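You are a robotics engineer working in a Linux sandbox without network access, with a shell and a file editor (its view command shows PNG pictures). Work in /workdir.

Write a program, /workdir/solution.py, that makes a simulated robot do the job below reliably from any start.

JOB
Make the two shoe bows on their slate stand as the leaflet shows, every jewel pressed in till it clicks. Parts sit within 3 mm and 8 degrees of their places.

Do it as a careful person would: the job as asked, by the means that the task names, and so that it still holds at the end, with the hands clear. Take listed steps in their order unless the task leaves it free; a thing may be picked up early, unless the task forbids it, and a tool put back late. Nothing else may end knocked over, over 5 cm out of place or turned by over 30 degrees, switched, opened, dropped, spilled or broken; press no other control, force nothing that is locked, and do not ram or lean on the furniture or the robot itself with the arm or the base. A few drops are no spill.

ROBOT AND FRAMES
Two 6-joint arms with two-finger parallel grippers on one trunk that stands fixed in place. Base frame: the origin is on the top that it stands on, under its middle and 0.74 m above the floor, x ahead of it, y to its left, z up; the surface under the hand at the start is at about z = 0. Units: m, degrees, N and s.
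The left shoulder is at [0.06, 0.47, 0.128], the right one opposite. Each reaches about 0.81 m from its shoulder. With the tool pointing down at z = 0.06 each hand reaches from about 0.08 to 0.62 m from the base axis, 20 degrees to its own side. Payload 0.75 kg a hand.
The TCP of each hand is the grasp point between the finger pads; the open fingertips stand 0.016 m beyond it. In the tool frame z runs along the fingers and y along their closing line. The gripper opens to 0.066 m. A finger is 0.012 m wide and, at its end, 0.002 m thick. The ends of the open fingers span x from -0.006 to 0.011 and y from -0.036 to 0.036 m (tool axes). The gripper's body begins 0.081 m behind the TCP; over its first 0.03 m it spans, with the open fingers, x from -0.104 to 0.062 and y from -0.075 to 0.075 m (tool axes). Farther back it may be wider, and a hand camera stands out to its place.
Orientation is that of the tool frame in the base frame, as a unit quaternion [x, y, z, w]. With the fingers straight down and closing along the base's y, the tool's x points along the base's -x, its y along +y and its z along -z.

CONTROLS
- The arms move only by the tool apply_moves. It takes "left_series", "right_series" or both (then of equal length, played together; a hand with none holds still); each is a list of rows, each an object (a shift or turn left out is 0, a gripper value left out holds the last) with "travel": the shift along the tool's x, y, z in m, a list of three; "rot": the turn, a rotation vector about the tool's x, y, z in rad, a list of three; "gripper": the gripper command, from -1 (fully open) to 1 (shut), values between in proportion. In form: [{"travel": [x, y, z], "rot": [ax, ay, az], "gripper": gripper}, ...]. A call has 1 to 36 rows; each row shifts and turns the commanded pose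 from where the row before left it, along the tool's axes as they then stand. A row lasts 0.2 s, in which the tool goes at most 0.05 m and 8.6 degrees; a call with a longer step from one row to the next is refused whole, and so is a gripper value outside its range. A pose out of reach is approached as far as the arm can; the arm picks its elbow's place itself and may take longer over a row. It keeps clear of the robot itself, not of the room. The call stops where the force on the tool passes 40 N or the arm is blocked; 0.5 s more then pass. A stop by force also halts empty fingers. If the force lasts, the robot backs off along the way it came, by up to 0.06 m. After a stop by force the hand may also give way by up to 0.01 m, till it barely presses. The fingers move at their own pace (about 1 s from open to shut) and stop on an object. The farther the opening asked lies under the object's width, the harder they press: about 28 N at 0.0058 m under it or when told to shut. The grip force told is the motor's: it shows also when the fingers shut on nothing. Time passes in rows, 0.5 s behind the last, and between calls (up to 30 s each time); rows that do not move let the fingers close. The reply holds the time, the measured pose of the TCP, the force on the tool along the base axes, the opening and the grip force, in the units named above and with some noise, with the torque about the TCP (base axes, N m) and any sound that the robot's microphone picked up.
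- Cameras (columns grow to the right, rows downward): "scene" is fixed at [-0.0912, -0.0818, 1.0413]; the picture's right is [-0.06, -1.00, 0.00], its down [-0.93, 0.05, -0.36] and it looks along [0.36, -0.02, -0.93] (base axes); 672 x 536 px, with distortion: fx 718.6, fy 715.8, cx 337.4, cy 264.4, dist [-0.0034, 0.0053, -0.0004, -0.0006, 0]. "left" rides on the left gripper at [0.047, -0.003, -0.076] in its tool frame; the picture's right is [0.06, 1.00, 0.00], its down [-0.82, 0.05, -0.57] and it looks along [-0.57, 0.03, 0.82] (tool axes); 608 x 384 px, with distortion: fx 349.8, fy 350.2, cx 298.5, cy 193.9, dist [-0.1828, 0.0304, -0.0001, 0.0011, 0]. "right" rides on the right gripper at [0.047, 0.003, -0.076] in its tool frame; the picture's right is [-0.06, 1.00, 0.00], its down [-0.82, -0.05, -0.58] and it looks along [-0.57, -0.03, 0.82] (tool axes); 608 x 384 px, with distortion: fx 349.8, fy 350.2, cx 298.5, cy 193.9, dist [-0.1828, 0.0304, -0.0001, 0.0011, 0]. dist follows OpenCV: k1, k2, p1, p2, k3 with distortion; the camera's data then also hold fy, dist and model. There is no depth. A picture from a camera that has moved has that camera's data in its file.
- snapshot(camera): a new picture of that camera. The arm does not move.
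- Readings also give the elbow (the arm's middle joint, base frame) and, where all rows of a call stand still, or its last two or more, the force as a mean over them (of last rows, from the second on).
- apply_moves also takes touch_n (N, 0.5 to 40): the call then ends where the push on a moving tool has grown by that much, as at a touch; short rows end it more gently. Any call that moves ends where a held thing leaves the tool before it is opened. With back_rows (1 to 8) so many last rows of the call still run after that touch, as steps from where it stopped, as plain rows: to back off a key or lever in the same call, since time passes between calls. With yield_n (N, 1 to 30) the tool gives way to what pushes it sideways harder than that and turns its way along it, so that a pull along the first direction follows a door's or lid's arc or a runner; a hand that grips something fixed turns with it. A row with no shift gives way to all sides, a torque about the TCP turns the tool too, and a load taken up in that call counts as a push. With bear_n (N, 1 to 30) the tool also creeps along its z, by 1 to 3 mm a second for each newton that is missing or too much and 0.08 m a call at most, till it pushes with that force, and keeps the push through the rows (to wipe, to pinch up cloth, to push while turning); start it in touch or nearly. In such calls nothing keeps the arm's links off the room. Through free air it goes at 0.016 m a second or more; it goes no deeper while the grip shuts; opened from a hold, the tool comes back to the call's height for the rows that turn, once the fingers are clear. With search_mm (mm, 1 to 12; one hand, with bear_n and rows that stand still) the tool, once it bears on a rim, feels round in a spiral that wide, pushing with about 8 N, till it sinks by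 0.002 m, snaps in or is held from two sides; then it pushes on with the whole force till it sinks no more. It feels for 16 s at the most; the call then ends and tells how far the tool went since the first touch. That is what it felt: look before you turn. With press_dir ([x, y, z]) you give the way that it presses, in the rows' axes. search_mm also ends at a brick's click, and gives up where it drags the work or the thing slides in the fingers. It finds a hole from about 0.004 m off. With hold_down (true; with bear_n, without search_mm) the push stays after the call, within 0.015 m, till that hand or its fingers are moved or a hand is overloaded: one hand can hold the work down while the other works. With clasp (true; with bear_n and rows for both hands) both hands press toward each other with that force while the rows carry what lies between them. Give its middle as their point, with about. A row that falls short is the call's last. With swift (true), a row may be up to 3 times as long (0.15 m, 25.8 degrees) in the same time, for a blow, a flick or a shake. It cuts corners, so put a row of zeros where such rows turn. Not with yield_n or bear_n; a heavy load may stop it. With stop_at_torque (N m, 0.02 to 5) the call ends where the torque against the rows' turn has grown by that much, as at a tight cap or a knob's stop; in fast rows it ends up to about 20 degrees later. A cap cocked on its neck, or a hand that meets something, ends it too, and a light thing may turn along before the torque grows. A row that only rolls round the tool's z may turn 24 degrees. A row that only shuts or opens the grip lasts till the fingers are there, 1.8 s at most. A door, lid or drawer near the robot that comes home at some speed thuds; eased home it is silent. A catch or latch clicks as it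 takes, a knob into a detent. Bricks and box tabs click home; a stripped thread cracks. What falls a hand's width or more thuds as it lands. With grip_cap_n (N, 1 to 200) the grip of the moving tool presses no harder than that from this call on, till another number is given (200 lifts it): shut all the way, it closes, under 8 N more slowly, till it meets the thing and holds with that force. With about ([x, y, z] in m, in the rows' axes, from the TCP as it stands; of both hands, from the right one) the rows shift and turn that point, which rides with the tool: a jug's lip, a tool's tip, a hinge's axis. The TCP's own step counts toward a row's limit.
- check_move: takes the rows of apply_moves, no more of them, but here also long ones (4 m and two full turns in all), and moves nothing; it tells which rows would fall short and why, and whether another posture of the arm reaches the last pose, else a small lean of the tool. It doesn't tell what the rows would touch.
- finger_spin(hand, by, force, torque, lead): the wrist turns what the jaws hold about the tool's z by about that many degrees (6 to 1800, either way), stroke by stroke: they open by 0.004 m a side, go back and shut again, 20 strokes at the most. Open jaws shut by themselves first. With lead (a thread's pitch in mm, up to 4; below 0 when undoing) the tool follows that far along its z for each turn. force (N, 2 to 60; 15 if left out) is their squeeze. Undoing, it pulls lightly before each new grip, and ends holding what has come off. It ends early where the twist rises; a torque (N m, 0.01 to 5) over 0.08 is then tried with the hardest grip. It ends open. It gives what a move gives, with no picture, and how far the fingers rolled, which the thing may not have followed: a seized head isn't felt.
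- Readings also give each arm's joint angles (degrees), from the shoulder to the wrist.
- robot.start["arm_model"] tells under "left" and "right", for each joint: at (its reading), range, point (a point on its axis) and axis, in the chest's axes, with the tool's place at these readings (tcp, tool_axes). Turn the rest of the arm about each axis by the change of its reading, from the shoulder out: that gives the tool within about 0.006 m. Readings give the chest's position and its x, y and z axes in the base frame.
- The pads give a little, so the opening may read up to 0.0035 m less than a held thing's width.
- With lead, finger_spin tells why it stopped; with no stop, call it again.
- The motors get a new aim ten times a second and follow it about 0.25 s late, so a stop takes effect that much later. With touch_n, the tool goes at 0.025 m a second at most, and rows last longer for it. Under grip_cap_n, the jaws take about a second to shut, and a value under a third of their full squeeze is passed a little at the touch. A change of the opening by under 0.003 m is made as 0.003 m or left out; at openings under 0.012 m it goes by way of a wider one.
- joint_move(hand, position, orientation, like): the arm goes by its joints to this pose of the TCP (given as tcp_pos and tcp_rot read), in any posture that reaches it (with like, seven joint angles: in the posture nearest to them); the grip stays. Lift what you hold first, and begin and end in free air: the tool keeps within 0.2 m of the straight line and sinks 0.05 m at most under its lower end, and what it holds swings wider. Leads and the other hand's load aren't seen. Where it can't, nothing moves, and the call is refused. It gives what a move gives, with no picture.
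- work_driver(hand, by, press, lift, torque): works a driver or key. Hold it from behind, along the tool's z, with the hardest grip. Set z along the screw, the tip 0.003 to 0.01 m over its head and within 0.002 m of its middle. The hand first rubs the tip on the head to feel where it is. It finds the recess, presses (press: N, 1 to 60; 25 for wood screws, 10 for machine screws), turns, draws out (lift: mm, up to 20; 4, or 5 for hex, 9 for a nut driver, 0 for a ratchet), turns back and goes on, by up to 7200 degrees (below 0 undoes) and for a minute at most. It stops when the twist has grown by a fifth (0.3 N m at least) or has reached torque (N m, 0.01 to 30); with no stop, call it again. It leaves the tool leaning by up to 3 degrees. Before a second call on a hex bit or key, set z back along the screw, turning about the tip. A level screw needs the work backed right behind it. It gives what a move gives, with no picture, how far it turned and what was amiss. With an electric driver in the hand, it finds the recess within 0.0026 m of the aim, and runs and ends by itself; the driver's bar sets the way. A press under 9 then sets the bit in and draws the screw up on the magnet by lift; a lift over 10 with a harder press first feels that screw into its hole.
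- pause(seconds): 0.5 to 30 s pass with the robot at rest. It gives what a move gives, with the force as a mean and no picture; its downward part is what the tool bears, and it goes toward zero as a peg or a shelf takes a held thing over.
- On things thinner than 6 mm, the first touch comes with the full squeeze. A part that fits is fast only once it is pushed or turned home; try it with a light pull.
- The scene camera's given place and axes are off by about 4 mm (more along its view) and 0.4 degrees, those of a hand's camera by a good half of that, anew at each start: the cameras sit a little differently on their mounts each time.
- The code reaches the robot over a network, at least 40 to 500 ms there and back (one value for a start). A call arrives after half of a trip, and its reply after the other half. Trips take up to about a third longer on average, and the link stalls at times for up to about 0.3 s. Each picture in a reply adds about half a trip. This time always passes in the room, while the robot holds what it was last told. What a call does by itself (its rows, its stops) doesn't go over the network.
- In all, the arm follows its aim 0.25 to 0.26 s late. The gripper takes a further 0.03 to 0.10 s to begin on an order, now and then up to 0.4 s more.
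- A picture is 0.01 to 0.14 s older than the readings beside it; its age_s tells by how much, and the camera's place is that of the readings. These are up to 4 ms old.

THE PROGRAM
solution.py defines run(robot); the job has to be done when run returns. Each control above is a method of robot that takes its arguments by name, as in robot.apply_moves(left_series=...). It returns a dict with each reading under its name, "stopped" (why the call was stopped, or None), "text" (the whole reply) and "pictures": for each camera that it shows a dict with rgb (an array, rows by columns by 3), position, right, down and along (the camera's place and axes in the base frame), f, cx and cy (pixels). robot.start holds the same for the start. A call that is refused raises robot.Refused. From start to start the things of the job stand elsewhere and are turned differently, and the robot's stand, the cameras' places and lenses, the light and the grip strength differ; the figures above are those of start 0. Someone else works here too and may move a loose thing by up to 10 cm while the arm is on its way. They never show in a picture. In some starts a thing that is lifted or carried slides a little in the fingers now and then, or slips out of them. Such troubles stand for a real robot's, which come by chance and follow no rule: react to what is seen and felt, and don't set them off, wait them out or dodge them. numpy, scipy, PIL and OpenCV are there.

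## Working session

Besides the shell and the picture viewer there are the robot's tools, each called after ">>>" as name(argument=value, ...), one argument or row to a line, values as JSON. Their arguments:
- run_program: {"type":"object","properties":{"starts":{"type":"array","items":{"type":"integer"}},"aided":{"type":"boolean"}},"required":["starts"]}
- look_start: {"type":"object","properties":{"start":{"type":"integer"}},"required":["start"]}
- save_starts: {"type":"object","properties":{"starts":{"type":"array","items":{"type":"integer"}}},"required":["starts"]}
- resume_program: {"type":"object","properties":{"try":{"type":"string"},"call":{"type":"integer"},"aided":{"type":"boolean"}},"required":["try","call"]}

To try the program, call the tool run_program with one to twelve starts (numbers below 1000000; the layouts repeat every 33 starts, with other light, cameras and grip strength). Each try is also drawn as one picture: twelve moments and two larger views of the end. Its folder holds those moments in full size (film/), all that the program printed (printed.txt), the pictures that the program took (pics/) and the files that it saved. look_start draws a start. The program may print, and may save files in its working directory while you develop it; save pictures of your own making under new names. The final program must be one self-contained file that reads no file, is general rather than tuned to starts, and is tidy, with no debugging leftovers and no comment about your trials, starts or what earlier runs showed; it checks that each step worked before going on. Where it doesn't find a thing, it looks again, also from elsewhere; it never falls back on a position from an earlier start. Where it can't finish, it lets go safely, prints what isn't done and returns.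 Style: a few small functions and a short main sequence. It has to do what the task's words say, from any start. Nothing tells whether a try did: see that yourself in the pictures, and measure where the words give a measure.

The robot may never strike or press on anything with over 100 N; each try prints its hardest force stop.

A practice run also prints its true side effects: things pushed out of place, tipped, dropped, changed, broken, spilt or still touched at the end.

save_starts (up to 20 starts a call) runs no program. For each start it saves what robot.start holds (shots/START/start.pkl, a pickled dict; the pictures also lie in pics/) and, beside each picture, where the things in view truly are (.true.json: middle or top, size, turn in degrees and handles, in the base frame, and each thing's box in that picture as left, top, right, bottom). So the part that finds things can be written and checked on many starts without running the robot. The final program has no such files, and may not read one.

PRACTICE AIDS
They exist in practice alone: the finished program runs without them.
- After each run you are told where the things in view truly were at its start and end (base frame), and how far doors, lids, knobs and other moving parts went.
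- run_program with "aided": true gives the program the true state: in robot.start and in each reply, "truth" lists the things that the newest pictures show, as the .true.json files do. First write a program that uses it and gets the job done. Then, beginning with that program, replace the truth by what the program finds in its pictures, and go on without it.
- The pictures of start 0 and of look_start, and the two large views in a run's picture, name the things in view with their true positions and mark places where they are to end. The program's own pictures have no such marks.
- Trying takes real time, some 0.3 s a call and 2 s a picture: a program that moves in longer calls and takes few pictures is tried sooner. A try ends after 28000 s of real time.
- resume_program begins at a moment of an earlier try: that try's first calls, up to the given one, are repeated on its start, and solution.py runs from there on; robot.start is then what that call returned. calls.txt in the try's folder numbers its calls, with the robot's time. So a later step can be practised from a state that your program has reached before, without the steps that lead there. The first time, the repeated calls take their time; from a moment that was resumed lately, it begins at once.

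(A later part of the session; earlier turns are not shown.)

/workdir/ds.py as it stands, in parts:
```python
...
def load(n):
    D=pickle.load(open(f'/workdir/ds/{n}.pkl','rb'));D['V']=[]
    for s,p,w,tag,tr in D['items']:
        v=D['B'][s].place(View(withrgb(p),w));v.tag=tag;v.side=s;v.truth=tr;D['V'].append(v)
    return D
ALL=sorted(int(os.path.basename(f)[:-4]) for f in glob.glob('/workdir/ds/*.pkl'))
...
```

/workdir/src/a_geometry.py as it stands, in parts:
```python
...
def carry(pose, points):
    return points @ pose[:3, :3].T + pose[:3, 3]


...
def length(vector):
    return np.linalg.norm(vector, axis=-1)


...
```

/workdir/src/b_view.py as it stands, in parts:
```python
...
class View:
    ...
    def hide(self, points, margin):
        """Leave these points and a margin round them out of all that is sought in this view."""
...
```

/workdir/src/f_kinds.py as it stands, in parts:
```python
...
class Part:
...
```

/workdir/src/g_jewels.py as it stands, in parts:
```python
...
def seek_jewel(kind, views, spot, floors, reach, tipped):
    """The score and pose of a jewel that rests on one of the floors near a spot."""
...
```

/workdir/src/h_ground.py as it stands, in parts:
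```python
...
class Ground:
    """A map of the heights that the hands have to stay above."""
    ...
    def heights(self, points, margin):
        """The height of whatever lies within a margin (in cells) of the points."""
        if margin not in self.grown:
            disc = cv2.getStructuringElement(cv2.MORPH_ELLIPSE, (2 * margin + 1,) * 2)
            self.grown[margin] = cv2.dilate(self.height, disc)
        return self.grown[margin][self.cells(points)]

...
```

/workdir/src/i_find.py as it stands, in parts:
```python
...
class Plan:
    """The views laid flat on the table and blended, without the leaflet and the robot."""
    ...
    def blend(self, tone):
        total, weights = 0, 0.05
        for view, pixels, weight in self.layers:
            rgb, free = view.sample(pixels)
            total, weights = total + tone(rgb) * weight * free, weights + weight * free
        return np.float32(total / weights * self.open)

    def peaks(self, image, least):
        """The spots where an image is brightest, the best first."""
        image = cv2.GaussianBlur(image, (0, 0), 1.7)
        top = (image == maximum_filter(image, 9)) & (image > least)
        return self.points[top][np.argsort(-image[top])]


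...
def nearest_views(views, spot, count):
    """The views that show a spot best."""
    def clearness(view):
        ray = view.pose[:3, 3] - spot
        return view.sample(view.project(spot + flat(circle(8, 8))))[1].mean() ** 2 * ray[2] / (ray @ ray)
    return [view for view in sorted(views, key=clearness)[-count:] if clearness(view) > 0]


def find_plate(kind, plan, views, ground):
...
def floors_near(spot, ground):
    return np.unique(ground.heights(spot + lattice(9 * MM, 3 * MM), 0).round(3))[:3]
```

```bash
cd /workdir; cat lib.py tap.py ds.py vis.py mont.py; cat t_f.py
```

```text
import glob,pickle,os,sys,time,json
for _f in sorted(glob.glob('/workdir/src/[a-y]_*.py')): exec(compile(open(_f).read(),_f,'exec'))
np.set_printoptions(suppress=True,precision=2,linewidth=200)
U=np.r_[[MM]*3,[DEG]*3]
def start_of(s): return pickle.load(open(f'/workdir/shots/{s}/start.pkl','rb'))
"""Development only: record calls for offline replay."""
import pickle,glob,os,copy
import numpy as np
def strip(r):
    r=dict(r)
    if r.get('pictures'): r['pictures']={c:{k:v for k,v in p.items() if k!='rgb'} for c,p in r['pictures'].items()}
    return r
class Tap:
    def __init__(s,robot):
        s._r=robot;s.start=robot.start;s.Refused=robot.Refused;s.f=open('tap.pkl','wb');s.n=0;s.truth={};s.last=None
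        pickle.dump(robot.start,s.f);s.f.flush();s.last=robot.start.get('truth')
    def __getattr__(s,name):
        fn=getattr(s._r,name)
        def call(**kw):
            try: r=fn(**kw)
            except s.Refused as e:
                pickle.dump((name,kw,str(e)),s.f);s.f.flush();raise
            s.n+=1;pickle.dump((name,kw,strip(r)),s.f);s.f.flush()
            if r.get('truth'): s.last=r['truth']
            return r
        return call
def read(d):
    import cv2
    f=open(d+'/tap.pkl','rb');st=pickle.load(f);L=[]
    while True:
        try: L.append(pickle.load(f))
        except Exception: break
    fs=sorted([f for f in glob.glob(d+'/pics/*.png') if not os.path.basename(f).startswith('000_')],key=lambda f:int(os.path.basename(f).split('_')[0]))
    k=0
    for name,kw,r in L:
        if isinstance(r,dict) and r.get('pictures'):
            for c,p in r['pictures'].items():
                if k<len(fs): p['file']=fs[k];k+=1
    return st,L
def withrgb(p):
    import cv2
    return dict(p,rgb=cv2.imread(p['file'])[...,::-1].copy())
class End(BaseException): pass
class Replay:
    class Refused(Exception): pass
    def __init__(s,d): s.start,s.L=read(d);s.n=0;s.last=s.start.get('truth');s.file=None
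    def __getattr__(s,name):
        def call(**kw):
            if s.n>=len(s.L): raise End('log over')
            n,k,r=s.L[s.n]
            if n!=name or (name=='snapshot' and k!=kw) or (name=='apply_moves' and set(k)!=set(kw)): raise End(f'call {s.n}: {name} {list(kw)} but log has {n} {list(k)}')
            s.n+=1
            if isinstance(r,str): raise s.Refused(r)
            if r.get('truth'): s.last=r['truth']
            if r.get('pictures'):
                s.file=list(r['pictures'].values())[0]['file'];r=dict(r,pictures={c:withrgb(p) for c,p in r['pictures'].items()})
            return r
        return call
"""Offline data set: calibrated views + truth in the slate frame."""
from lib import *
from tap import *
def build(d):
    st,L=read(d);tags,sy,T=pickle.load(open(d+'/extra.pkl','rb'));n=int(d.split('start')[-1])
    B={s:Body(st,s) for s in('right','left')};W={'right':[],'left':[]};last=st;items=[];k=0;TT=list(T)
    for name,kw,r in L:
        if name!='snapshot': last=r;continue
        s=kw['camera'];p=r['pictures'][s];v=View(withrgb(p),last[s+'_width']);b=B[s];tag=tags[k];k+=1
        F=np.eye(4)
        if tag=='first':
            if s=='left': b.foot=B['right'].foot
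            b.place(v);sc,F=seek_slate(v)
            if s=='right': b.foot=shift(*-F[:3,3]);F=b.foot@F
        if tag!='odd': b.learn(v,F);W[s].append(v)
        items.append((s,p,v,tag,r.get('truth')))
    for s in B: B[s].fit_mount(W[s]);B[s].adjust()
    sl=[t for t in T if 'slate' in t['name']][0]['centre'];o=np.array([sl[0],sl[1],0])
    cv=lambda t:dict(t,centre=np.subtract(t['centre'],o))
    out=dict(B=B,items=[(s,p,v.width,tag,[cv(t) for t in tr or []]) for s,p,v,tag,tr in items],T=[cv(t) for t in T],sy=sl[1],d=d)
    for b in B.values(): b.__class__.__module__='lib'
    pickle.dump(out,open(f'ds/{n}.pkl','wb'))
def load(n):
    D=pickle.load(open(f'/workdir/ds/{n}.pkl','rb'));D['V']=[]
    for s,p,w,tag,tr in D['items']:
        v=D['B'][s].place(View(withrgb(p),w));v.tag=tag;v.side=s;v.truth=tr;D['V'].append(v)
    return D
ALL=sorted(int(os.path.basename(f)[:-4]) for f in glob.glob('/workdir/ds/*.pkl'))
if __name__=='__main__':
    for d in sorted(glob.glob('runs/01[34]_start*')): build(d)
from lib import *
def draw(v,kind,pose,im=None,half=45,col=(255,0,255),z=3):
    c=v.project(carry(pose,kind.middle))
    if isinstance(kind,Jewel):
        eye=unit(carry(inverse(pose),v.pose[:3,3])-kind.middle);a,b=(s@eye>0 for s in kind.sides);P=kind.points[(a!=b)|(kind.sharp&a)]
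    else: P=np.vstack([o[1] for o in kind.outline(carry(inverse(pose),v.pose[:3,3]),v)])
    M=np.array([[z,0,(half-c[0])*z],[0,z,(half-c[1])*z]],float)
    im=cv2.warpAffine(v.rgb[...,::-1],M,(int(2*half*z),int(2*half*z)),flags=cv2.INTER_CUBIC)
    for p in v.project(carry(pose,P)): cv2.circle(im,tuple(np.int32((M[:,:2]@p+M[:,2]).clip(-99,9999)*4)),4,col,-1,cv2.LINE_AA,2)
    return im
import sys,cv2,numpy as np
def mont(files,cols,scale=1.0,out='v/m.png',labels=None):
    ims=[cv2.imread(f) if isinstance(f,str) else f for f in files]
    ims=[cv2.resize(i,None,fx=scale,fy=scale,interpolation=cv2.INTER_AREA if scale<1 else cv2.INTER_CUBIC) for i in ims]
    h=max(i.shape[0] for i in ims);w=max(i.shape[1] for i in ims)
    rows=(len(ims)+cols-1)//cols
    M=np.zeros((rows*h,cols*w,3),np.uint8)
    for k,i in enumerate(ims):
        r,c=divmod(k,cols);M[r*h:r*h+i.shape[0],c*w:c*w+i.shape[1]]=i
        lab=labels[k] if labels else (files[k].split('/')[-1] if isinstance(files[k],str) else str(k))
        cv2.putText(M,lab,(c*w+3,r*h+14),0,0.45,(255,0,255),1)
    cv2.imwrite(out,M)
if __name__=='__main__':
    mont(sys.argv[4:],int(sys.argv[2]),float(sys.argv[3]),sys.argv[1])
from ds import *
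def tkind(t): return KNOT if 'knot' in t['name'] else (GREEN if t['size'][0]<.016 else YELLOW) if 'round' in t['name'] else TAIL if 'tail' in t['name'] else (BLUE if t['centre'][1]>0 else RED) if 'glitter' in t['name'] else None
for n in ALL:
    D=load(n);V=[v for v in D['V'] if v.tag!='odd'];t0=time.time();G=Ground(list(D['B'].values()),np.eye(4),[]);pl=Plan(V,G,.02);out=[];parts=[]
    def add(p):
        parts.append(p)
        for v in V: v.hide(carry(p.pose,p.kind.cloud),3*MM)
    def near(kind,c): return min([t for t in D['T'] if tkind(t) is kind],key=lambda t:length(t['centre']-c))
    for kind in KINDS[:3]:
        for _ in range(kind.count):
            p=find_plate(kind,pl,V,G)
            if p is None: out.append('MISS '+kind.name);continue
            c=carry(p.pose,np.array([0,-.0235*(kind is TAIL),kind.thickness/2+.001*(kind is not TAIL)]));t=near(kind,c);add(p)
            out.append('%s%s y%.0f t%.0f/%d'%(kind.name[0],((c-t['centre'])/MM).round().astype(int),(heading(p.pose[:,0])-t['yaw']+90)%180-90,tilt(p.pose),t['tilt']))
    print(n,*out,'%.1fs'%(time.time()-t0));out=[]
    for kind in []:
        for sp in pl.peaks(pl.blend(kind.tone),.25)[:kind.count+2]:
            s,pose=seek_jewel(kind,nearest_views(V,sp,3),sp,floors_near(sp,G),7.5*MM,False);c=carry(pose,Z*.008);t=near(kind,c)
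            out.append('%s%.2f:%.0f%s'%(kind.name[0],s,length(c-t['centre'])/MM,'/T%d'%t['tilt'] if t['tilt'] else ''))
            if s>.9: add(Part(kind,pose))
    print('   ',*out,'%.1fs'%(time.time()-t0))
```

```bash
cd /workdir; cat solution.py; echo ------; cat exp.py; ls runs | tail -40; ls runs/011_start0 | head -20
```

```text
import sys; sys.path.insert(0,'/workdir')
from lib import *
from tap import Tap
def run(robot):
    robot=Tap(robot);out=open('log.txt','w',1);P=lambda *a:print(*a,file=out)
    c=Cell(robot);R,L=c.arms;V=[];tags=[]
    L.move(hand(.25,.4,.22),width=.066)
    for a in(R,L):
        s=a.sign;c.use(a)
        if a is R: a.move(hand(.27,-.08,.2,0,-20),width=.066)
        else:
            a.foot=R.foot;a.move(c.vantage(a,(0,.03,.02),.2,0,-10,c.ground()))
        W=[a.picture()];sc,F=seek_slate(W[0]);a.foot=inverse(F)@a.foot;P(a.side,sc,F[:2,3],heading(F[:,0]),a.learn(W[0]));tags.append('first')
        for x,y,d,yaw,pit in((.13,.08,.17,0,-10),(.13,.30,.2,0,-10),(-.07,.3,.2,0,-20),(-.04,.14,.11,0,-20),(.0175,.083,.12,60,-10),(.0175,.083,.11,-90,10),(.21,.06,.12,-45,20),(.21,.19,.12,0,10)):
            v=c.look(a,(x,s*y,.02),d,yaw*s,pit)
            if v is None: P('skip',x,y);continue
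            W.append(v);e=v.tips.copy();ok=a.learn(v);P(x,y,ok,difference(v.tips,e)/U,v.tips[:3,3]/MM);tags.append('tour')
        a.fit_mount(W);a.adjust();P(a.errors/a.SPREAD);V+=W
    T=robot.start['truth'];sy=round(-R.foot[1,3]*20-.4)/20+.02;P(sy)
    import json,glob
    n=int(os.getcwd().split('start')[-1])%33
    T={}
    for f in glob.glob(f'/workdir/shots/{n}/pics/*.true.json'):
        for t in json.load(open(f))['things']: T[tuple(t['centre'])]=t
    f=open('tap.pkl','rb');pickle.load(f)
    while True:
        try: r=pickle.load(f)[2]
        except EOFError: break
        for t in r.get('truth') or []:
            if not any(np.linalg.norm(np.subtract(k,t['centre']))<.005 for k in T): T[tuple(t['centre'])]=t
    odd=[t for t in T.values() if 'jewel' in t['name'] and (t['tilt']>3 or t['centre'][0]>.495)]
    for t in odd:
        p=np.subtract(t['centre'],(.283,sy,0));a=L if t['centre'][1]>0 else R;P(t)
        for yaw,pit in((0,20),(-60*a.sign,30),(40*a.sign,30)):
            v=c.look(a,p,.05,yaw,pit)
            if v is not None: tags.append('odd')
    pickle.dump((tags,sy,list(T.values())),open('extra.pkl','wb'))
------
from lib import *
from tap import Tap
out=open('log.txt','w',1);P=lambda *a:print(*a,file=out)
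def calibrate(a,foot=None):
    s=a.sign
    a.move(hand(.27,.08*s,.2,0,-15));V=[a.picture()];sc,F=seek_slate(V[0]);a.foot=inverse(F);a.learn(V[0])
    for x,y,d,yaw,pit in((.1,.1,.18,0,-10),(.0175,.083,.12,-90,15),(.0175,.083,.12,60,-10),(.05,.165,.07,-45,0),(-.05,.165,.07,0,-20),(0.03,0.03,.1,-90,25)):
        g=a.vantage((x,s*y,.02),d,yaw*s,pit)
        if not a.reaches(g): continue
        a.move(g);V.append(a.picture());a.learn(V[-1])
    a.fit_mount(V);a.adjust()
def tpose(t,sy):
    T=shift(t['centre'][0]-.283,t['centre'][1]-sy,t['foot_top_z'][0])@turn(Z,t['yaw'])
    return T@shift(y=.0235) if 'tail' in t['name'] else T
def near(T,x,y): return min(T,key=lambda t:math.hypot(t['centre'][0]-x,t['centre'][1]-y))
def extra(r):
    return [l for l in r['text'].split('\n') if not l.startswith(('left','right_','right j','chest','time_s','stops so'))]
def rep(a,t): P(t,'tip',a.here[:3,3]/MM,'w %.1f'%(a.width/MM),'F',a.force,a.reading[a.side+'_grasp_force'],a.reading['time_s'],extra(a.reading))
def settle(a,g,tol=.5*MM,up=.015):
    a.aim=a.read
    a.move(raised(g,up),g);
    for k in range(4):
        e=difference(g,a.here);P('   settle',e/U)
        if length(e[:2])<tol and abs(e[2])<1.5*MM: break
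        a.aim=a.read;a.move(raised(g,up),g)
    a.aim=a.read
def settle(a,g,tol=.5*MM,*before,width=None):
    a.swoop(raised(g,.008),*before,width=width)
    for k in range(4):
        a.swoop(g,raised(a.here,.02))
        e=difference(g,a.here);P('   settle',e/U)
        if length(e[:2])<tol and abs(e[2])<2*MM: break
def sink(a,dz,stride=.005):
    n=math.ceil(dz/stride);a.send([raised(a.aim,-dz*(k+1)/n) for k in range(n)])
002_start1
004_start0
005_start0
006_start0
006_start1
006_start6
007_start0
007_start1
008_start0
009_start0
009_start6
010_start0
011_start0
012_start5
012_start9
013_start14
013_start22
013_start3
014_start10
014_start15
014_start18
014_start20
014_start23
014_start26
014_start27
014_start28
014_start4
014_start6
014_start7
014_start8
calls.txt
film
film.png
log.txt
pics
printed.txt
solution.py
tap.pkl
```

View /workdir/start0/pics/000_scene.png

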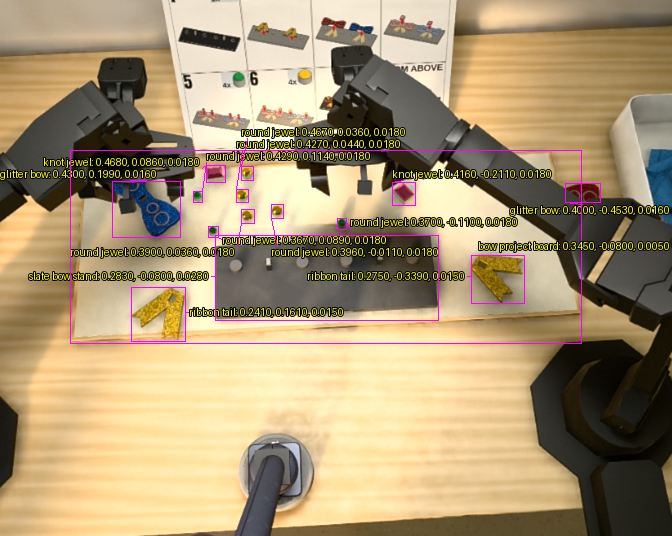

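```bash
cd /workdir; cat runs/010_start0/solution.py; echo -----; cat runs/011_start0/solution.py; echo ----; cat runs/011_start0/log.txt | cut -c1-220 | head -90
```

```text
import sys; sys.path.insert(0,'/workdir')
from exp import *
def run(robot):
    robot=Tap(robot);T=robot.start['truth'];sy=-.08
    L,a=Arm(robot,'left'),Arm(robot,'right')
    L.move(hand(.25,.38,.22));calibrate(a)
    jobs=[((.275,-.339),hand(0,-.0077,.003,180,0),.058,(0,21.1)),((.4,-.453),hand(0,0,.003,180,0),.05,(0,30.1)),((.416,-.211),hand(0,0,.003,180,0),.046,(0,42.1)),
          ((.37,-.11),None,.034,(26.5,42.1)),((.396,-.011),None,.038,(51,42.1))]
    for (x,y),grasp,w,(dy,z) in jobs:
        t=near(T,x,y);p=tpose(t,sy);goal=shift(POST_X*MM,(dy-POST_Y)*MM,z*MM)@turn(Z,-90)
        if grasp is None: p[:3,:3]=turn(Z,-90)[:3,:3];grasp=hand(0,0,.003,180,0)
        g=p@grasp;P(t['name'],a.angles_for(g),a.angles_for(goal@grasp))
        a.move(raised(g,.07),width=w);settle(a,raised(g,.02));a.move(g,stride=.01);rep(a,'down');a.picture()
        a.send([a.aim],width=0);rep(a,'shut');held=inverse(p)@a.here;held[1,3]=grasp[1,3];P(difference(held,grasp)/U)
        a.move(raised(g,.09));rep(a,'lift');a.picture()
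        h=goal@held;clear=max(46-z,0)*MM+.005
        a.move(raised(h,clear+.03));settle(a,raised(h,clear));a.picture();P(near(robot.last,.3,-.163+dy*MM))
        a.move(raised(h,-.012),stride=.005,touch_n=4);rep(a,'touch');P('   err',difference(a.here,h)/U);a.picture();P(near(robot.last,.3,-.163+dy*MM))
        if z>40:
            for f in(6,10,14,18,22,26,30):
                a.send([a.aim]*6,bear_n=f,press_dir=(-Z@a.aim[:3,:3]).tolist());rep(a,'bear %d'%f)
                if 'click' in a.reading['text']: break
            a.picture()
        a.send([a.aim],width=w-.006);rep(a,'open');a.aim=a.read;a.move(raised(h,.07));a.send([a.aim],width=.066);a.picture()
        P([(t['name'],t['centre'],t['yaw'],t['tilt']) for t in robot.last if abs(t['centre'][0]-.29)<.03])
-----
import sys; sys.path.insert(0,'/workdir')
from exp import *
def run(robot):
    robot=Tap(robot);T=robot.start['truth'];sy=-.08
    L,a=Arm(robot,'left'),Arm(robot,'right')
    L.move(hand(.25,.38,.22));calibrate(a)
    jobs=[((.275,-.339),hand(.0197,-.0327,.003,112.7,0),.034,(0,21.1)),((.4,-.453),hand(0,0,.003,180,0),.046,(0,30.1)),((.416,-.211),hand(0,0,.003,180,0),.046,(0,42.1)),
          ((.37,-.11),None,.034,(26.5,42.1)),((.396,-.011),None,.038,(51,42.1)),((.461,-.204),None,.034,(-26.5,42.1))]
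    for (x,y),grasp,w,(dy,z) in jobs:
        t=near(T,x,y);p=tpose(t,sy);goal=shift(POST_X*MM,(dy-POST_Y)*MM,z*MM)@turn(Z,-90)
        if grasp is None: p[:3,:3]=turn(Z,-90)[:3,:3];grasp=hand(0,0,.003,180,0)
        g=p@grasp;P(t['name'],a.angles_for(g),a.angles_for(goal@grasp))
        settle(a,raised(g,.018),1.5*MM,raised(g,.07),width=w);sink(a,a.here[2,3]-g[2,3]);rep(a,'down');a.picture()
        a.send([a.aim],width=0);rep(a,'shut');held=inverse(p)@a.here;held=held@shift(y=(inverse(held)@grasp)[1,3]);P(difference(held,grasp)/U)
        if a.width<.01 or a.width>.031: return
        a.move(raised(g,.09));rep(a,'lift');a.picture()
        h=goal@held;clear=max(46-z,0)*MM+.004
        settle(a,raised(h,clear),.5*MM,raised(h,clear+.05));a.picture();P(near(robot.last,.3,-.163+dy*MM))
        sink(a,a.here[2,3]-h[2,3]);rep(a,'sunk');P('   err',difference(a.here,h)/U);a.picture();P(near(robot.last,.3,-.163+dy*MM))
        if z>40:
            for k in range(9):
                sink(a,.002);rep(a,'press %d'%k)
                if 'click' in a.reading['text'] or a.force[2]>32: break
            a.picture();a.move(h)
        a.send([a.aim],width=w-.004);rep(a,'open');a.move(raised(h,.07));a.send([a.aim],width=.066);a.picture()
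        P([(t['name'],t['centre'],t['yaw'],t['tilt']) for t in robot.last if abs(t['centre'][0]-.29)<.03])
        if any(t['centre'][2]>.07 for t in robot.last): return
----
ribbon tail [ 26.9    7.64 124.89  -1.89  49.52 -50.33] [ 53.5   22.31 102.71  -2.35  57.33  34.51]
   settle [-0.16  0.32  0.31 -0.2   0.44  0.09]
down tip [   4.2  -277.6    13.31] w 33.9 F [0.3 1.  1.2] 0.1 31.0 []
shut tip [   3.91 -278.22   12.4 ] w 22.1 F [0.9 0.3 6.3] 28.2 32.4 []
[ 0.37 -0.88 -0.6   0.15 -0.24 -0.25]
lift tip [   0.05 -280.55   94.31] w 22.1 F [-0.7 -0.8 -1.5] 27.5 33.8 []
   settle [ 0.36 -0.48  0.38  0.1  -0.07 -0.03]
   settle [ 0.06 -0.09 -0.92  0.09 -0.08  0.32]
{'name': 'ribbon tail', 'centre': [0.278, -0.164, 0.055], 'size': [0.08, 0.073, 0.009], 'yaw': -90.0, 'tilt': 0, 'foot_top_z': [0.05, 0.06]}
sunk tip [ -15.86 -102.33   24.19] w 22.1 F [-1.1 -0.7  6.8] 27.1 44.6 []
   err [ 0.23  0.73  0.68  0.12 -0.17 -0.23]
{'name': 'ribbon tail', 'centre': [0.278, -0.164, 0.027], 'size': [0.08, 0.073, 0.009], 'yaw': -90.0, 'tilt': 0, 'foot_top_z': [0.022, 0.031]}
open tip [ -16.04 -103.34   21.72] w 30.1 F [-0.5 -0.3  2. ] 0.3 46.1 []
[('ribbon tail', [0.278, -0.164, 0.027], -90.0, 0), ('slate bow stand', [0.283, -0.08, 0.028], -90.0, 0)]
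glitter bow [  4.1   21.38 106.39  -1.65  54.23 -70.59] [ 51.84  27.04  93.54  -2.    61.58 -34.66]
   settle [-0.12 -0.21  0.14 -0.21  0.02 -0.02]
down tip [ 117.52 -373.16   12.24] w 46.1 F [0.8 1.8 1.5] 0.0 56.4 []
shut tip [ 117.18 -373.05   11.12] w 26.2 F [ 1.  -0.2  5.9] 28.1 58.0 []
[ 0.01 -0.   -1.88 -0.09  0.22 -0.06]
lift tip [ 111.75 -374.76   91.08] w 26.2 F [ 0.9  0.6 -1.9] 28.2 59.3 []
   settle [-0.79 -0.2  -0.47 -0.06 -0.12 -0.22]
   settle [ 0.33 -0.08  0.05  0.11  0.17  0.27]
{'name': 'glitter bow', 'centre': [0.301, -0.164, 0.056], 'size': [0.133, 0.056, 0.012], 'yaw': -90.0, 'tilt': 0, 'foot_top_z': [0.05, 0.062]}
sunk tip [ 17.6  -82.48  32.28] w 26.2 F [-1.5 -0.3  9.4] 28.0 69.7 []
   err [ 0.1   0.53  1.06 -0.14 -0.2  -0.27]
{'name': 'glitter bow', 'centre': [0.302, -0.163, 0.037], 'size': [0.133, 0.056, 0.012], 'yaw': -90.0, 'tilt': 0, 'foot_top_z': [0.031, 0.043]}
open tip [ 18.31 -82.53  30.8 ] w 42.2 F [-1.6 -0.4  4. ] 0.2 71.2 []
[('glitter bow', [0.302, -0.163, 0.037], -90.0, 0), ('ribbon tail', [0.278, -0.164, 0.027], -90.0, 0), ('slate bow stand', [0.283, -0.08, 0.028], -90.0, 0)]
knot jewel [ 36.42  37.01  81.65  -1.71  63.53 -86.23] [ 51.85  25.95  92.58  -2.    63.63 -34.67]
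   settle [-0.42 -1.09 -0.54 -0.22 -0.16 -0.17]
down tip [ 133.85 -129.78   12.07] w 46.1 F [1.3 0.6 1.8] 0.1 80.9 []
shut tip [ 133.74 -130.75   11.34] w 27.5 F [0.1 1.1 8.1] 28.0 82.5 []
[ 0.24 -0.   -1.66 -0.01 -0.01  0.09]
lift tip [ 129.6  -133.93   85.08] w 27.5 F [-0.4 -0.7 -2.7] 28.4 83.8 []
   settle [-1.1   0.1  -0.24 -0.21  0.03  0.42]
   settle [-0.52 -0.22 -0.55 -0.29 -0.03 -0.31]
   settle [0.7  0.22 0.32 0.36 0.06 0.17]
   settle [-0.3   0.03  0.48 -0.05  0.03 -0.23]
{'name': 'glitter bow', 'centre': [0.302, -0.163, 0.037], 'size': [0.133, 0.056, 0.012], 'yaw': -90.0, 'tilt': 0, 'foot_top_z': [0.031, 0.043]}
sunk tip [ 17.64 -83.02  43.53] w 27.5 F [-0.9  0.7  2.2] 27.7 97.9 []
   err [0.14 0.21 0.1  0.12 0.03 0.27]
{'name': 'knot jewel', 'centre': [0.301, -0.163, 0.05], 'size': [0.022, 0.028, 0.016], 'yaw': -89.0, 'tilt': 0, 'foot_top_z': [0.042, 0.058]}
press 0 tip [ 17.44 -83.02  42.93] w 27.5 F [-0.8 -0.4  8. ] 28.2 99.1 []
press 1 tip [ 17.57 -82.9   42.84] w 27.5 F [-2.3 -1.6 12.3] 27.7 100.0 []
press 2 tip [ 17.57 -82.7   42.64] w 27.5 F [-4.8 -4.  17.2] 28.2 100.9 []
press 3 tip [ 17.27 -83.19  41.63] w 27.5 F [-6.3 -5.8 18.9] 28.3 101.8 ['heard: snap']
press 4 tip [ 17.28 -83.09  41.63] w 27.5 F [-5.6 -6.3 22.1] 28.0 102.7 []
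press 5 tip [ 17.33 -83.05  41.55] w 27.5 F [-5.6 -7.3 25.3] 28.4 103.6 []
press 6 tip [ 17.59 -82.99  41.28] w 27.5 F [-7.3 -7.8 26.7] 27.8 104.5 []
press 7 tip [ 17.62 -82.27  40.59] w 27.5 F [-8.1 -8.5 26.2] 28.3 105.5 []
press 8 tip [ 17.86 -82.05  39.9 ] w 27.8 F [ -8.4 -10.   26.8] 28.0 106.4 []
open tip [ 15.22 -85.08  39.67] w 41.6 F [-1.9 -1.7 -0.7] 0.0 108.8 []
[('glitter bow', [0.301, -0.164, 0.037], -90.0, 0), ('ribbon tail', [0.278, -0.164, 0.027], -90.0, 0), ('knot jewel', [0.301, -0.163, 0.048], -89.0, 0), ('slate bow stand', [0.283, -0.08, 0.028], -90.0, 0)]
round jewel [ 49.36  43.21  71.    -1.97  67.92 -37.2 ] [ 54.12  29.45  87.21  -2.01  65.49 -32.41]
   settle [-0.62 -1.38 -1.31 -0.14  0.16 -0.08]
   settle [ 0.41  0.8   0.8  -0.14  0.    0.1 ]
down tip [ 87.58 -29.77  13.03] w 33.6 F [0.6 0.1 2.4] 0.1 120.3 []
shut tip [ 86.76 -31.07  10.91] w 12.5 F [1.4 1.7 5.3] 28.3 121.9 []
[ 1.08  0.   -2.09  0.02 -0.04 -0.01]
lift tip [ 85.37 -32.61  85.42] w 12.5 F [ 0.1  0.8 -1.8] 28.4 123.2 []
   settle [ 0.27 -0.53  0.6   0.06 -0.16  0.27]
   settle [ 0.05  0.59 -0.04 -0.25  0.18  0.28]
   settle [-0.25 -0.87  0.22  0.22 -0.15 -0.39]
   settle [-0.09 -0.16 -0.52 -0.1   0.01  0.27]
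{'name': 'round jewel', 'centre': [0.302, -0.137, 0.058], 'size': [0.014, 0.014, 0.016], 'yaw': 67.0, 'tilt': 0, 'foot_top_z': [0.05, 0.066]}
sunk tip [ 17.94 -57.49  43.7 ] w 12.5 F [ 0.  -0.1  1.9] 28.5 136.7 []
   err [ 0.44  0.09  0.69  0.09 -0.02 -0.3 ]
{'name': 'round jewel', 'centre': [0.302, -0.137, 0.05], 'size': [0.014, 0.014, 0.016], 'yaw': 67.0, 'tilt': 0, 'foot_top_z': [0.042, 0.058]}
press 0 tip [ 18.05 -57.28  42.5 ] w 12.5 F [-0.4 -0.5  8.3] 28.0 137.9 []
press 1 tip [ 18.08 -57.26  42.4 ] w 12.5 F [-1.9 -1.  13.8] 28.2 138.8 []
press 2 tip [ 18.21 -57.24  42.41] w 12.5 F [-2.9 -3.5 17.1] 28.2 139.8 []
press 3 tip [ 18.24 -57.22  42.42] w 12.5 F [-3.5 -3.7 19. ] 28.3 140.7 []
press 4 tip [ 18.24 -57.2   42.43] w 12.5 F [-4.6 -6.5 23.4] 28.0 141.6 []
press 5 tip [ 18.42 -57.14  42.46] w 12.5 F [-5.1 -6.  25.4] 27.7 142.5 []
press 6 tip [ 18.42 -57.04  42.46] w 12.5 F [-6.2 -8.2 29.4] 28.0 143.4 []
press 7 tip [ 18.57 -56.9   42.48] w 12.8 F [-7.5 -9.5 33.7] 27.9 144.3 []
open tip [ 18.9  -60.66  40.74] w 29.4 F [-0.7 -1.8  0.2] 0.1 146.7 []
[('glitter bow', [0.301, -0.163, 0.037], -84.0, 0), ('ribbon tail', [0.278, -0.163, 0.027], -90.0, 0), ('knot jewel', [0.301, -0.163, 0.048], -89.0, 0), ('round jewel', [0.299, -0.137, 0.049], 76.0, 0), ('slate bow stand
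round jewel [ 53.9   65.67  29.37  -1.97  87.11 -32.75] [ 56.02  32.86  81.83  -2.01  67.48 -30.52]
   settle [ 1.02  0.89  4.77  0.42 -0.18  0.03]
   settle [ 0.04 -0.01  2.05  0.27 -0.01 -0.31]
   settle [ 0.21 -0.38  1.52  0.01 -0.24  0.02]
down tip [113.93  70.41  19.94] w 37.8 F [2.2 1.3 0.6] 0.0 161.0 []
shut tip [114.6   68.83  18.09] w 17.6 F [2.3 4.5 6.2] 27.8 162.6 []
[ 0.17 -0.04  5.08  0.41  0.12 -0.09]
lift tip [126.23  62.92  96.56] w 17.6 F [ 3.3  4.7 -0.5] 28.1 164.0 []
   settle [-0.02  0.02  1.02 -0.09  0.15 -0.44]
{'name': 'round jewel', 'centre': [0.301, -0.112, 0.057], 'size': [0.019, 0.019, 0.016], 'yaw': -55.0, 'tilt': 1, 'foot_top_z': [0.048, 0.065]}
sunk tip [ 17.82 -32.27  51.23] w 17.6 F [0.4 1.4 6. ] 28.5 171.1 []
   err [ 0.36 -0.1   1.05  0.08 -0.16  0.42]
```

```bash
cd /workdir; python -c "
import json,glob,numpy as np
for n in range(33):
    T={}
    for f in glob.glob(f'shots/{n}/pics/*.true.json'):
        for t in json.load(open(f))['things']: T[tuple(t['centre'])]=t
    sl=[t for t in T.values() if 'slate' in t['name']][0]['centre']
    odd=[(t['name'][0]+('g' if t['size'][0]<.016 else ''),int(1000*(t['centre'][0]-sl[0])),int(1000*(t['centre'][1]-sl[1])),int(1000*t['centre'][2]),int(t['tilt'])) for t in T.values() if 'jewel' in t['name'] and (t['tilt']>3 or t['centre'][0]>.495)]
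    pl=[(t['name'][0],int(1000*(t['centre'][0]-sl[0])),int(1000*(t['centre'][1]-sl[1])),int(1000*t['centre'][2]),int(t['yaw']),int(t['tilt'])) for t in T.values() if 'tail' in t['name'] or 'glitter' in t['name']]
    print(n,sl[1],odd,sorted(pl))
"
```

```text
0 -0.08 [] [('g', 117, -373, 16, -102, 0), ('g', 147, 279, 16, 38, 0), ('r', -41, 241, 15, -121, 0), ('r', -7, -259, 15, -32, 0)]
1 -0.03 [] [('g', 110, -308, 16, -105, 0), ('g', 155, 319, 16, -101, 0), ('r', -96, 302, 11, 87, 10), ('r', -18, -310, 15, 89, 0)]
2 -0.18 [] [('g', 153, -360, 16, -152, 0), ('g', 197, 311, 16, 142, 0), ('r', -107, 250, 9, 31, 11), ('r', -27, -277, 15, -19, 0)]
3 -0.08 [('k', 212, -111, 14, 29), ('r', 221, 2, 9, 139)] [('g', 128, 361, 16, -23, 0), ('g', 190, -307, 16, -54, 0), ('r', -72, -290, 15, 121, 0), ('r', -42, 345, 15, -171, 0)]
4 -0.08 [('rg', 222, -119, 7, 90)] [('g', 71, 358, 16, -55, 0), ('g', 162, -286, 16, -114, 0), ('r', -91, -239, 12, -157, 9), ('r', -82, 246, 14, -61, 12)]
5 -0.18 [] [('g', 151, -283, 16, -123, 0), ('g', 174, 325, 16, -128, 0), ('r', -86, 319, 13, -28, 10), ('r', -48, -292, 15, 24, 0)]
6 0.02 [('r', 221, -14, 9, 139)] [('g', 147, 295, 16, -178, 0), ('g', 161, -351, 16, -169, 0), ('r', -85, 301, 13, -128, 11), ('r', 8, -355, 15, -85, 0)]
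7 -0.08 [('k', 223, -91, 11, 129)] [('g', 82, 284, 16, -29, 0), ('g', 197, -283, 16, 146, 0), ('r', -42, 312, 15, -95, 0), ('r', 22, -247, 15, 76, 0)]
8 -0.03 [('rg', 221, 106, 8, 180)] [('g', 111, 307, 16, 12, 0), ('g', 185, -304, 16, 120, 0), ('r', -74, -219, 15, 2, 0), ('r', -41, 231, 15, -158, 0)]
9 0.02 [] [('g', 128, -303, 16, -54, 0), ('g', 179, 357, 16, 49, 0), ('r', -74, -339, 15, -97, 0), ('r', -44, 349, 15, -2, 0)]
10 -0.08 [('k', 226, 13, 14, 121)] [('g', 88, 370, 16, 101, 0), ('g', 190, -348, 16, 149, 0), ('r', -194, 201, 5, -154, 0), ('r', -8, -217, 15, -179, 0)]
11 -0.08 [] [('g', 158, -310, 16, -180, 0), ('g', 166, 315, 16, 103, 0), ('r', -62, 293, 15, 168, 0), ('r', 11, -359, 15, -69, 0)]
12 -0.08 [] [('g', 100, 331, 16, 139, 0), ('g', 150, -335, 16, 75, 0), ('r', -82, 267, 14, -129, 11)]
13 -0.18 [] [('g', 130, -328, 16, 71, 0), ('g', 158, 329, 16, 44, 0), ('r', -49, 326, 15, 58, 0), ('r', -7, -263, 15, 176, 0)]
14 -0.08 [('rg', 224, 132, 8, 180), ('r', 220, 191, 9, 90)] [('g', 41, -371, 16, -178, 0), ('g', 158, 271, 16, 0, 0), ('r', -71, -248, 15, 163, 0), ('r', -2, 322, 15, -136, 0)]
15 -0.08 [('r', 227, -223, 8, 180)] [('g', 60, -257, 16, -122, 0), ('g', 179, 309, 16, 7, 0), ('r', -74, -317, 15, -66, 0), ('r', -49, 301, 15, 30, 0)]
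16 -0.03 [('rg', 222, -196, 8, 180)] [('g', 180, -330, 16, -141, 0), ('g', 199, 335, 16, -89, 0), ('r', -63, -315, 15, -118, 0), ('r', -58, 319, 15, 81, 0)]
17 -0.08 [] [('g', 110, 328, 16, 58, 0), ('g', 146, -257, 16, 164, 0), ('r', -94, -245, 12, -59, 9), ('r', -24, 333, 15, -160, 0)]
18 -0.08 [('r', 228, -232, 8, 180)] [('g', 136, -298, 16, 4, 0), ('g', 151, 366, 16, 147, 0), ('r', -48, -344, 15, 44, 0), ('r', -43, 331, 15, 175, 0)]
19 -0.08 [('r', 234, -234, 8, 0)] [('g', 61, -327, 16, 109, 0), ('g', 183, 274, 16, 94, 0), ('r', -85, 278, 12, 156, 18), ('r', -60, -255, 15, 48, 0)]
20 0.02 [('r', 222, 51, 9, 140), ('r', 217, -236, 8, 0)] [('g', 62, 357, 16, -161, 0), ('g', 89, -295, 16, -43, 0), ('r', -95, 251, 11, 130, 15), ('r', -93, -286, 12, -75, 10)]
21 -0.08 [] [('g', 157, 365, 16, -154, 0), ('g', 210, -313, 15, 117, 10), ('r', -87, 246, 12, 134, 13), ('r', -19, -299, 15, -130, 0)]
22 -0.08 [('r', 223, 29, 10, 128)] [('g', 100, 338, 16, 1, 0), ('g', 127, -352, 16, 61, 0), ('r', -48, -237, 15, -129, 0), ('r', -38, 272, 15, -155, 0)]
23 0.02 [('r', 222, -237, 9, 90)] [('g', 107, -334, 16, 114, 0), ('g', 188, 274, 16, 179, 0), ('r', -82, 329, 14, -104, 13), ('r', -69, -303, 15, 34, 0)]
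24 -0.08 [] [('g', 139, -360, 16, -62, 0), ('g', 140, 271, 16, 153, 0), ('r', -11, 284, 15, 142, 0), ('r', 1, -351, 15, -144, 0)]
25 -0.08 [] [('g', 142, 295, 16, 16, 0), ('g', 181, -338, 16, 40, 0), ('r', -85, -236, 12, 155, 18), ('r', -6, 275, 15, -90, 0)]
26 -0.08 [('rg', 222, 98, 8, 180), ('rg', 222, -156, 8, 180)] [('g', 97, -341, 16, -74, 0), ('g', 180, 298, 16, 81, 0), ('r', -90, -275, 12, -106, 11), ('r', -4, 358, 15, 55, 0)]Traceback (most recent call last):
  File "<string>", line 7, in <module>
    sl=[t for t in T.values() if 'slate' in t['name']][0]['centre']
       ~~~~~~~~~~~~~~~~~~~~~~~~~~~~~~~~~~~~~~~~~~~~~~~^^^
IndexError: list index out of range
```

```bash
cd /workdir; cat > t_o.py <<'EOF'
from ds import *
def tkind(t): return KNOT if 'knot' in t['name'] else (GREEN if t['size'][0]<.016 else YELLOW) if 'round' in t['name'] else TAIL if 'tail' in t['name'] else (BLUE if t['centre'][1]>0 else RED) if 'glitter' in t['name'] else None
for n in ALL:
    D=load(n);V=[v for v in D['V'] if v.tag!='odd'];t0=time.time();arms=list(D['B'].values());G=Ground(arms,np.eye(4),[]);pl=Plan(V,G,.02);out=[];parts=[]
    def add(p):
        parts.append(p)
        for v in V: v.hide(carry(p.pose,p.kind.cloud),3*MM)
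    for kind in KINDS[:3]:
        for _ in range(kind.count):
            p=find_plate(kind,pl,V,G)
            if p: add(p)
    for kind in KINDS[3:]:
        for sp in pl.peaks(pl.blend(kind.tone),.25)[:kind.count+2]:
            s,pose=seek_jewel(kind,nearest_views(V,sp,3),sp,floors_near(sp,G),7.5*MM,False)
            if s>.8: add(Part(kind,pose))
    miss=[k for k in KINDS if sum(p.kind is k for p in parts)<k.count]
    G2=Ground(arms,np.eye(4),parts);pl=Plan(V,G,.012);o=pl.blend(oddness);o-=median_filter(o,(21,1))
    pts=np.vstack([carry(p.pose,p.kind.cloud) for p in parts])
    sp=[s for s in pl.peaks(o,.04) if length(pts[:,:2]-s[:2]).min()>8*MM and G.heights(s[None],0)[0]<.025]
    odd=[t for t in D['T'] if tkind(t) in KINDS[3:] and t['tilt']>3]
    for s in sp[:14]:
        r=[(seek_jewel(k,nearest_views(V,s,3),s,floors_near(s,G),7.5*MM,True),k) for k in miss if k is not KNOT or len(miss)==1]
        (sc,pose),k=max(r,key=lambda r:r[0][0]);c=carry(pose,Z*.008);d=min(length(t['centre']-c) for t in odd)
        out.append('%s(%d,%d)%.2f%s'%('**' if d<.008 else '',s[0]/MM,s[1]/MM,sc,'/%d'%(d/MM) if d<.02 else ''))
    print(n,[k.name[0] for k in miss],len(odd),len(sp),*out,'%.0fs'%(time.time()-t0),flush=True)
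EOF
timeout 560 python t_o.py
```

```text
3 ['k', 'y'] 2 26 (-47,368)-0.05 **(216,2)1.46/0 (-61,388)-0.14 (-57,-281)0.04 (-27,394)0.15 (-139,-449)0.42 (158,396)0.12 (-205,-253)0.82 (-29,-393)0.18 (230,224)0.11 (22,90)0.38 (190,376)0.10 (-185,-265)0.27 (228,-223)0.12 11s
4 ['g'] 1 24 **(220,-119)0.85/0 (240,-221)0.09 (-195,-137)-0.01 (22,-89)0.62 (228,224)0.06 (-59,220)0.03 (-191,-253)0.45 (-49,-387)0.34 (146,392)0.16 (110,362)0.09 (26,-157)0.15 (20,-57)0.27 (62,436)-0.04 (170,-355)0.19 9s
6 ['y'] 1 22 **(216,-11)1.10/0 (240,-217)0.13 (-133,390)0.31 (-27,-399)0.38 (-173,352)0.40 (-199,-69)-0.27 (240,232)0.15 (104,68)-0.03 (22,60)0.00 (222,-117)0.26 (26,-155)0.21 (20,-55)0.14 (-3,-409)0.16 (-59,376)0.11 11s
7 ['k'] 1 22 (-63,316)0.31 **(214,-81)1.53/1 (240,-227)0.20 **(216,-99)1.43/2 (22,-91)0.35 (240,-213)0.44 (-51,-387)0.32 (104,48)-0.09 (-207,-101)0.31 (238,232)0.22 (24,-157)0.26 (-193,-253)1.41 (-125,-333)0.29 (20,-55)0.17 52s
8 ['g'] 1 22 (184,-139)0.03 **(220,106)0.98/0 (-133,440)0.35 (-51,-389)0.17 (238,-225)0.12 (-165,408)0.34 (230,224)0.11 (122,-11)-0.02 (20,58)0.40 (24,162)0.13 (144,-389)0.30 (22,-159)0.24 (20,-57)0.27 (-23,-405)0.30 11s
10 ['k'] 1 21 (60,380)0.50 (-235,-155)0.97 (-163,458)0.75 **(216,18)1.34/0 (-11,-195)0.22 (-181,446)0.81 (110,368)0.76 (-41,-183)0.51 (240,226)0.23 (232,-225)0.24 (146,-385)0.38 (-217,-253)1.61 (-219,-103)1.18 (20,56)0.14 47s
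14 ['g', 'y'] 2 27 (-9,368)0.14 **(222,132)0.91/1 (-1,-411)0.11 **(220,118)0.73/2 (-193,-159)0.12 **(222,184)0.99/3 (22,-89)0.62 (-199,-251)0.70 (240,224)0.15 (-143,-315)0.23 (204,234)0.16 (-151,-465)0.41 (-51,-387)0.42 (-185,444)0.53 17s
15 ['y'] 1 31 (-207,-169)0.48 (-89,-323)0.22 (-67,-359)0.24 **(240,-215)0.95/3 (-165,454)0.52 **(222,-221)1.46/0 (238,220)0.13 (224,112)0.26 (-201,-253)0.49 (-185,442)0.57 (22,-89)0.68 (106,-163)0.29 (-49,-387)0.34 (-205,100)0.38 11s
18 ['y'] 1 23 (-7,364)0.04 (232,-213)0.12/18 **(230,-235)1.27/1 (-203,-67)-0.35 (156,392)-0.30 (-177,446)0.57 (240,218)0.09 (-213,-249)0.45 (26,-155)0.09 (-171,-265)0.22 (-31,-405)0.06 (20,-55)0.07 (158,8)0.02 (146,-389)0.11 11s
20 ['y'] 1 25 **(216,54)1.34/0 (134,-355)0.25 (226,154)0.18 (238,-229)0.21 (-51,-389)0.25 (226,-193)0.33 (240,-213)0.12 (236,228)0.20 (128,394)-0.08 (-205,-97)-0.36 (226,-161)0.34 (26,-157)0.25 (-149,374)0.43 (22,-57)0.06 12s
22 ['y'] 1 37 **(216,30)1.36/0 (202,168)0.57 (156,-355)0.17 (228,152)0.33 (230,-39)0.18 (142,-387)0.60 (-201,86)0.28 (230,202)0.24 (238,-227)0.07 (228,-135)0.30 (238,214)0.22 (228,-203)0.27 (-125,-329)0.15 (226,-175)0.38 13s
23 ['y'] 1 18 (-55,352)0.13 **(222,-241)0.92/1 (-67,-363)0.20 (164,-383)0.07 (228,-131)0.22 (-203,-69)-0.21 (-175,-387)0.42 (-49,-387)0.10 (24,-157)0.23 (-240,310)0.73 (20,-57)0.08 (240,190)0.24 (98,-157)0.30 (20,60)0.03 12s
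26 ['g'] 2 26 (8,348)-0.15 **(218,100)1.10/0 **(220,-155)1.07/0 (150,-387)0.34 (-19,406)-0.06 (240,228)0.15 (238,-229)0.13 (-195,-251)0.36 (-187,-133)-0.22 (200,180)0.30 (232,144)0.47 (240,-213)0.25 (-41,-391)0.21 (226,-205)0.28 11s
27 ['y'] 1 17 **(216,28)1.27/0 (240,218)0.09 (190,-409)0.21 (240,-213)0.22 (-207,-93)-0.10 (-5,-385)0.10 (240,-229)0.07 (-199,-119)-0.28 (24,158)0.83 (22,60)0.04 (-15,376)0.14 (-203,106)0.41 (166,-1)-0.02 (-153,-383)0.07 11s
28 ['g', 'y'] 2 26 (-203,-131)0.14 **(220,80)1.08/1 (-167,456)0.50 **(220,-241)1.01/3 (-203,-251)0.64 (228,224)0.09 (20,-55)0.23 (144,-387)0.21 (-69,-207)0.03 (-67,-217)0.00 (-51,-387)0.26 (240,-215)0.19 (242,-229)0.17 (76,376)0.25 18s
```

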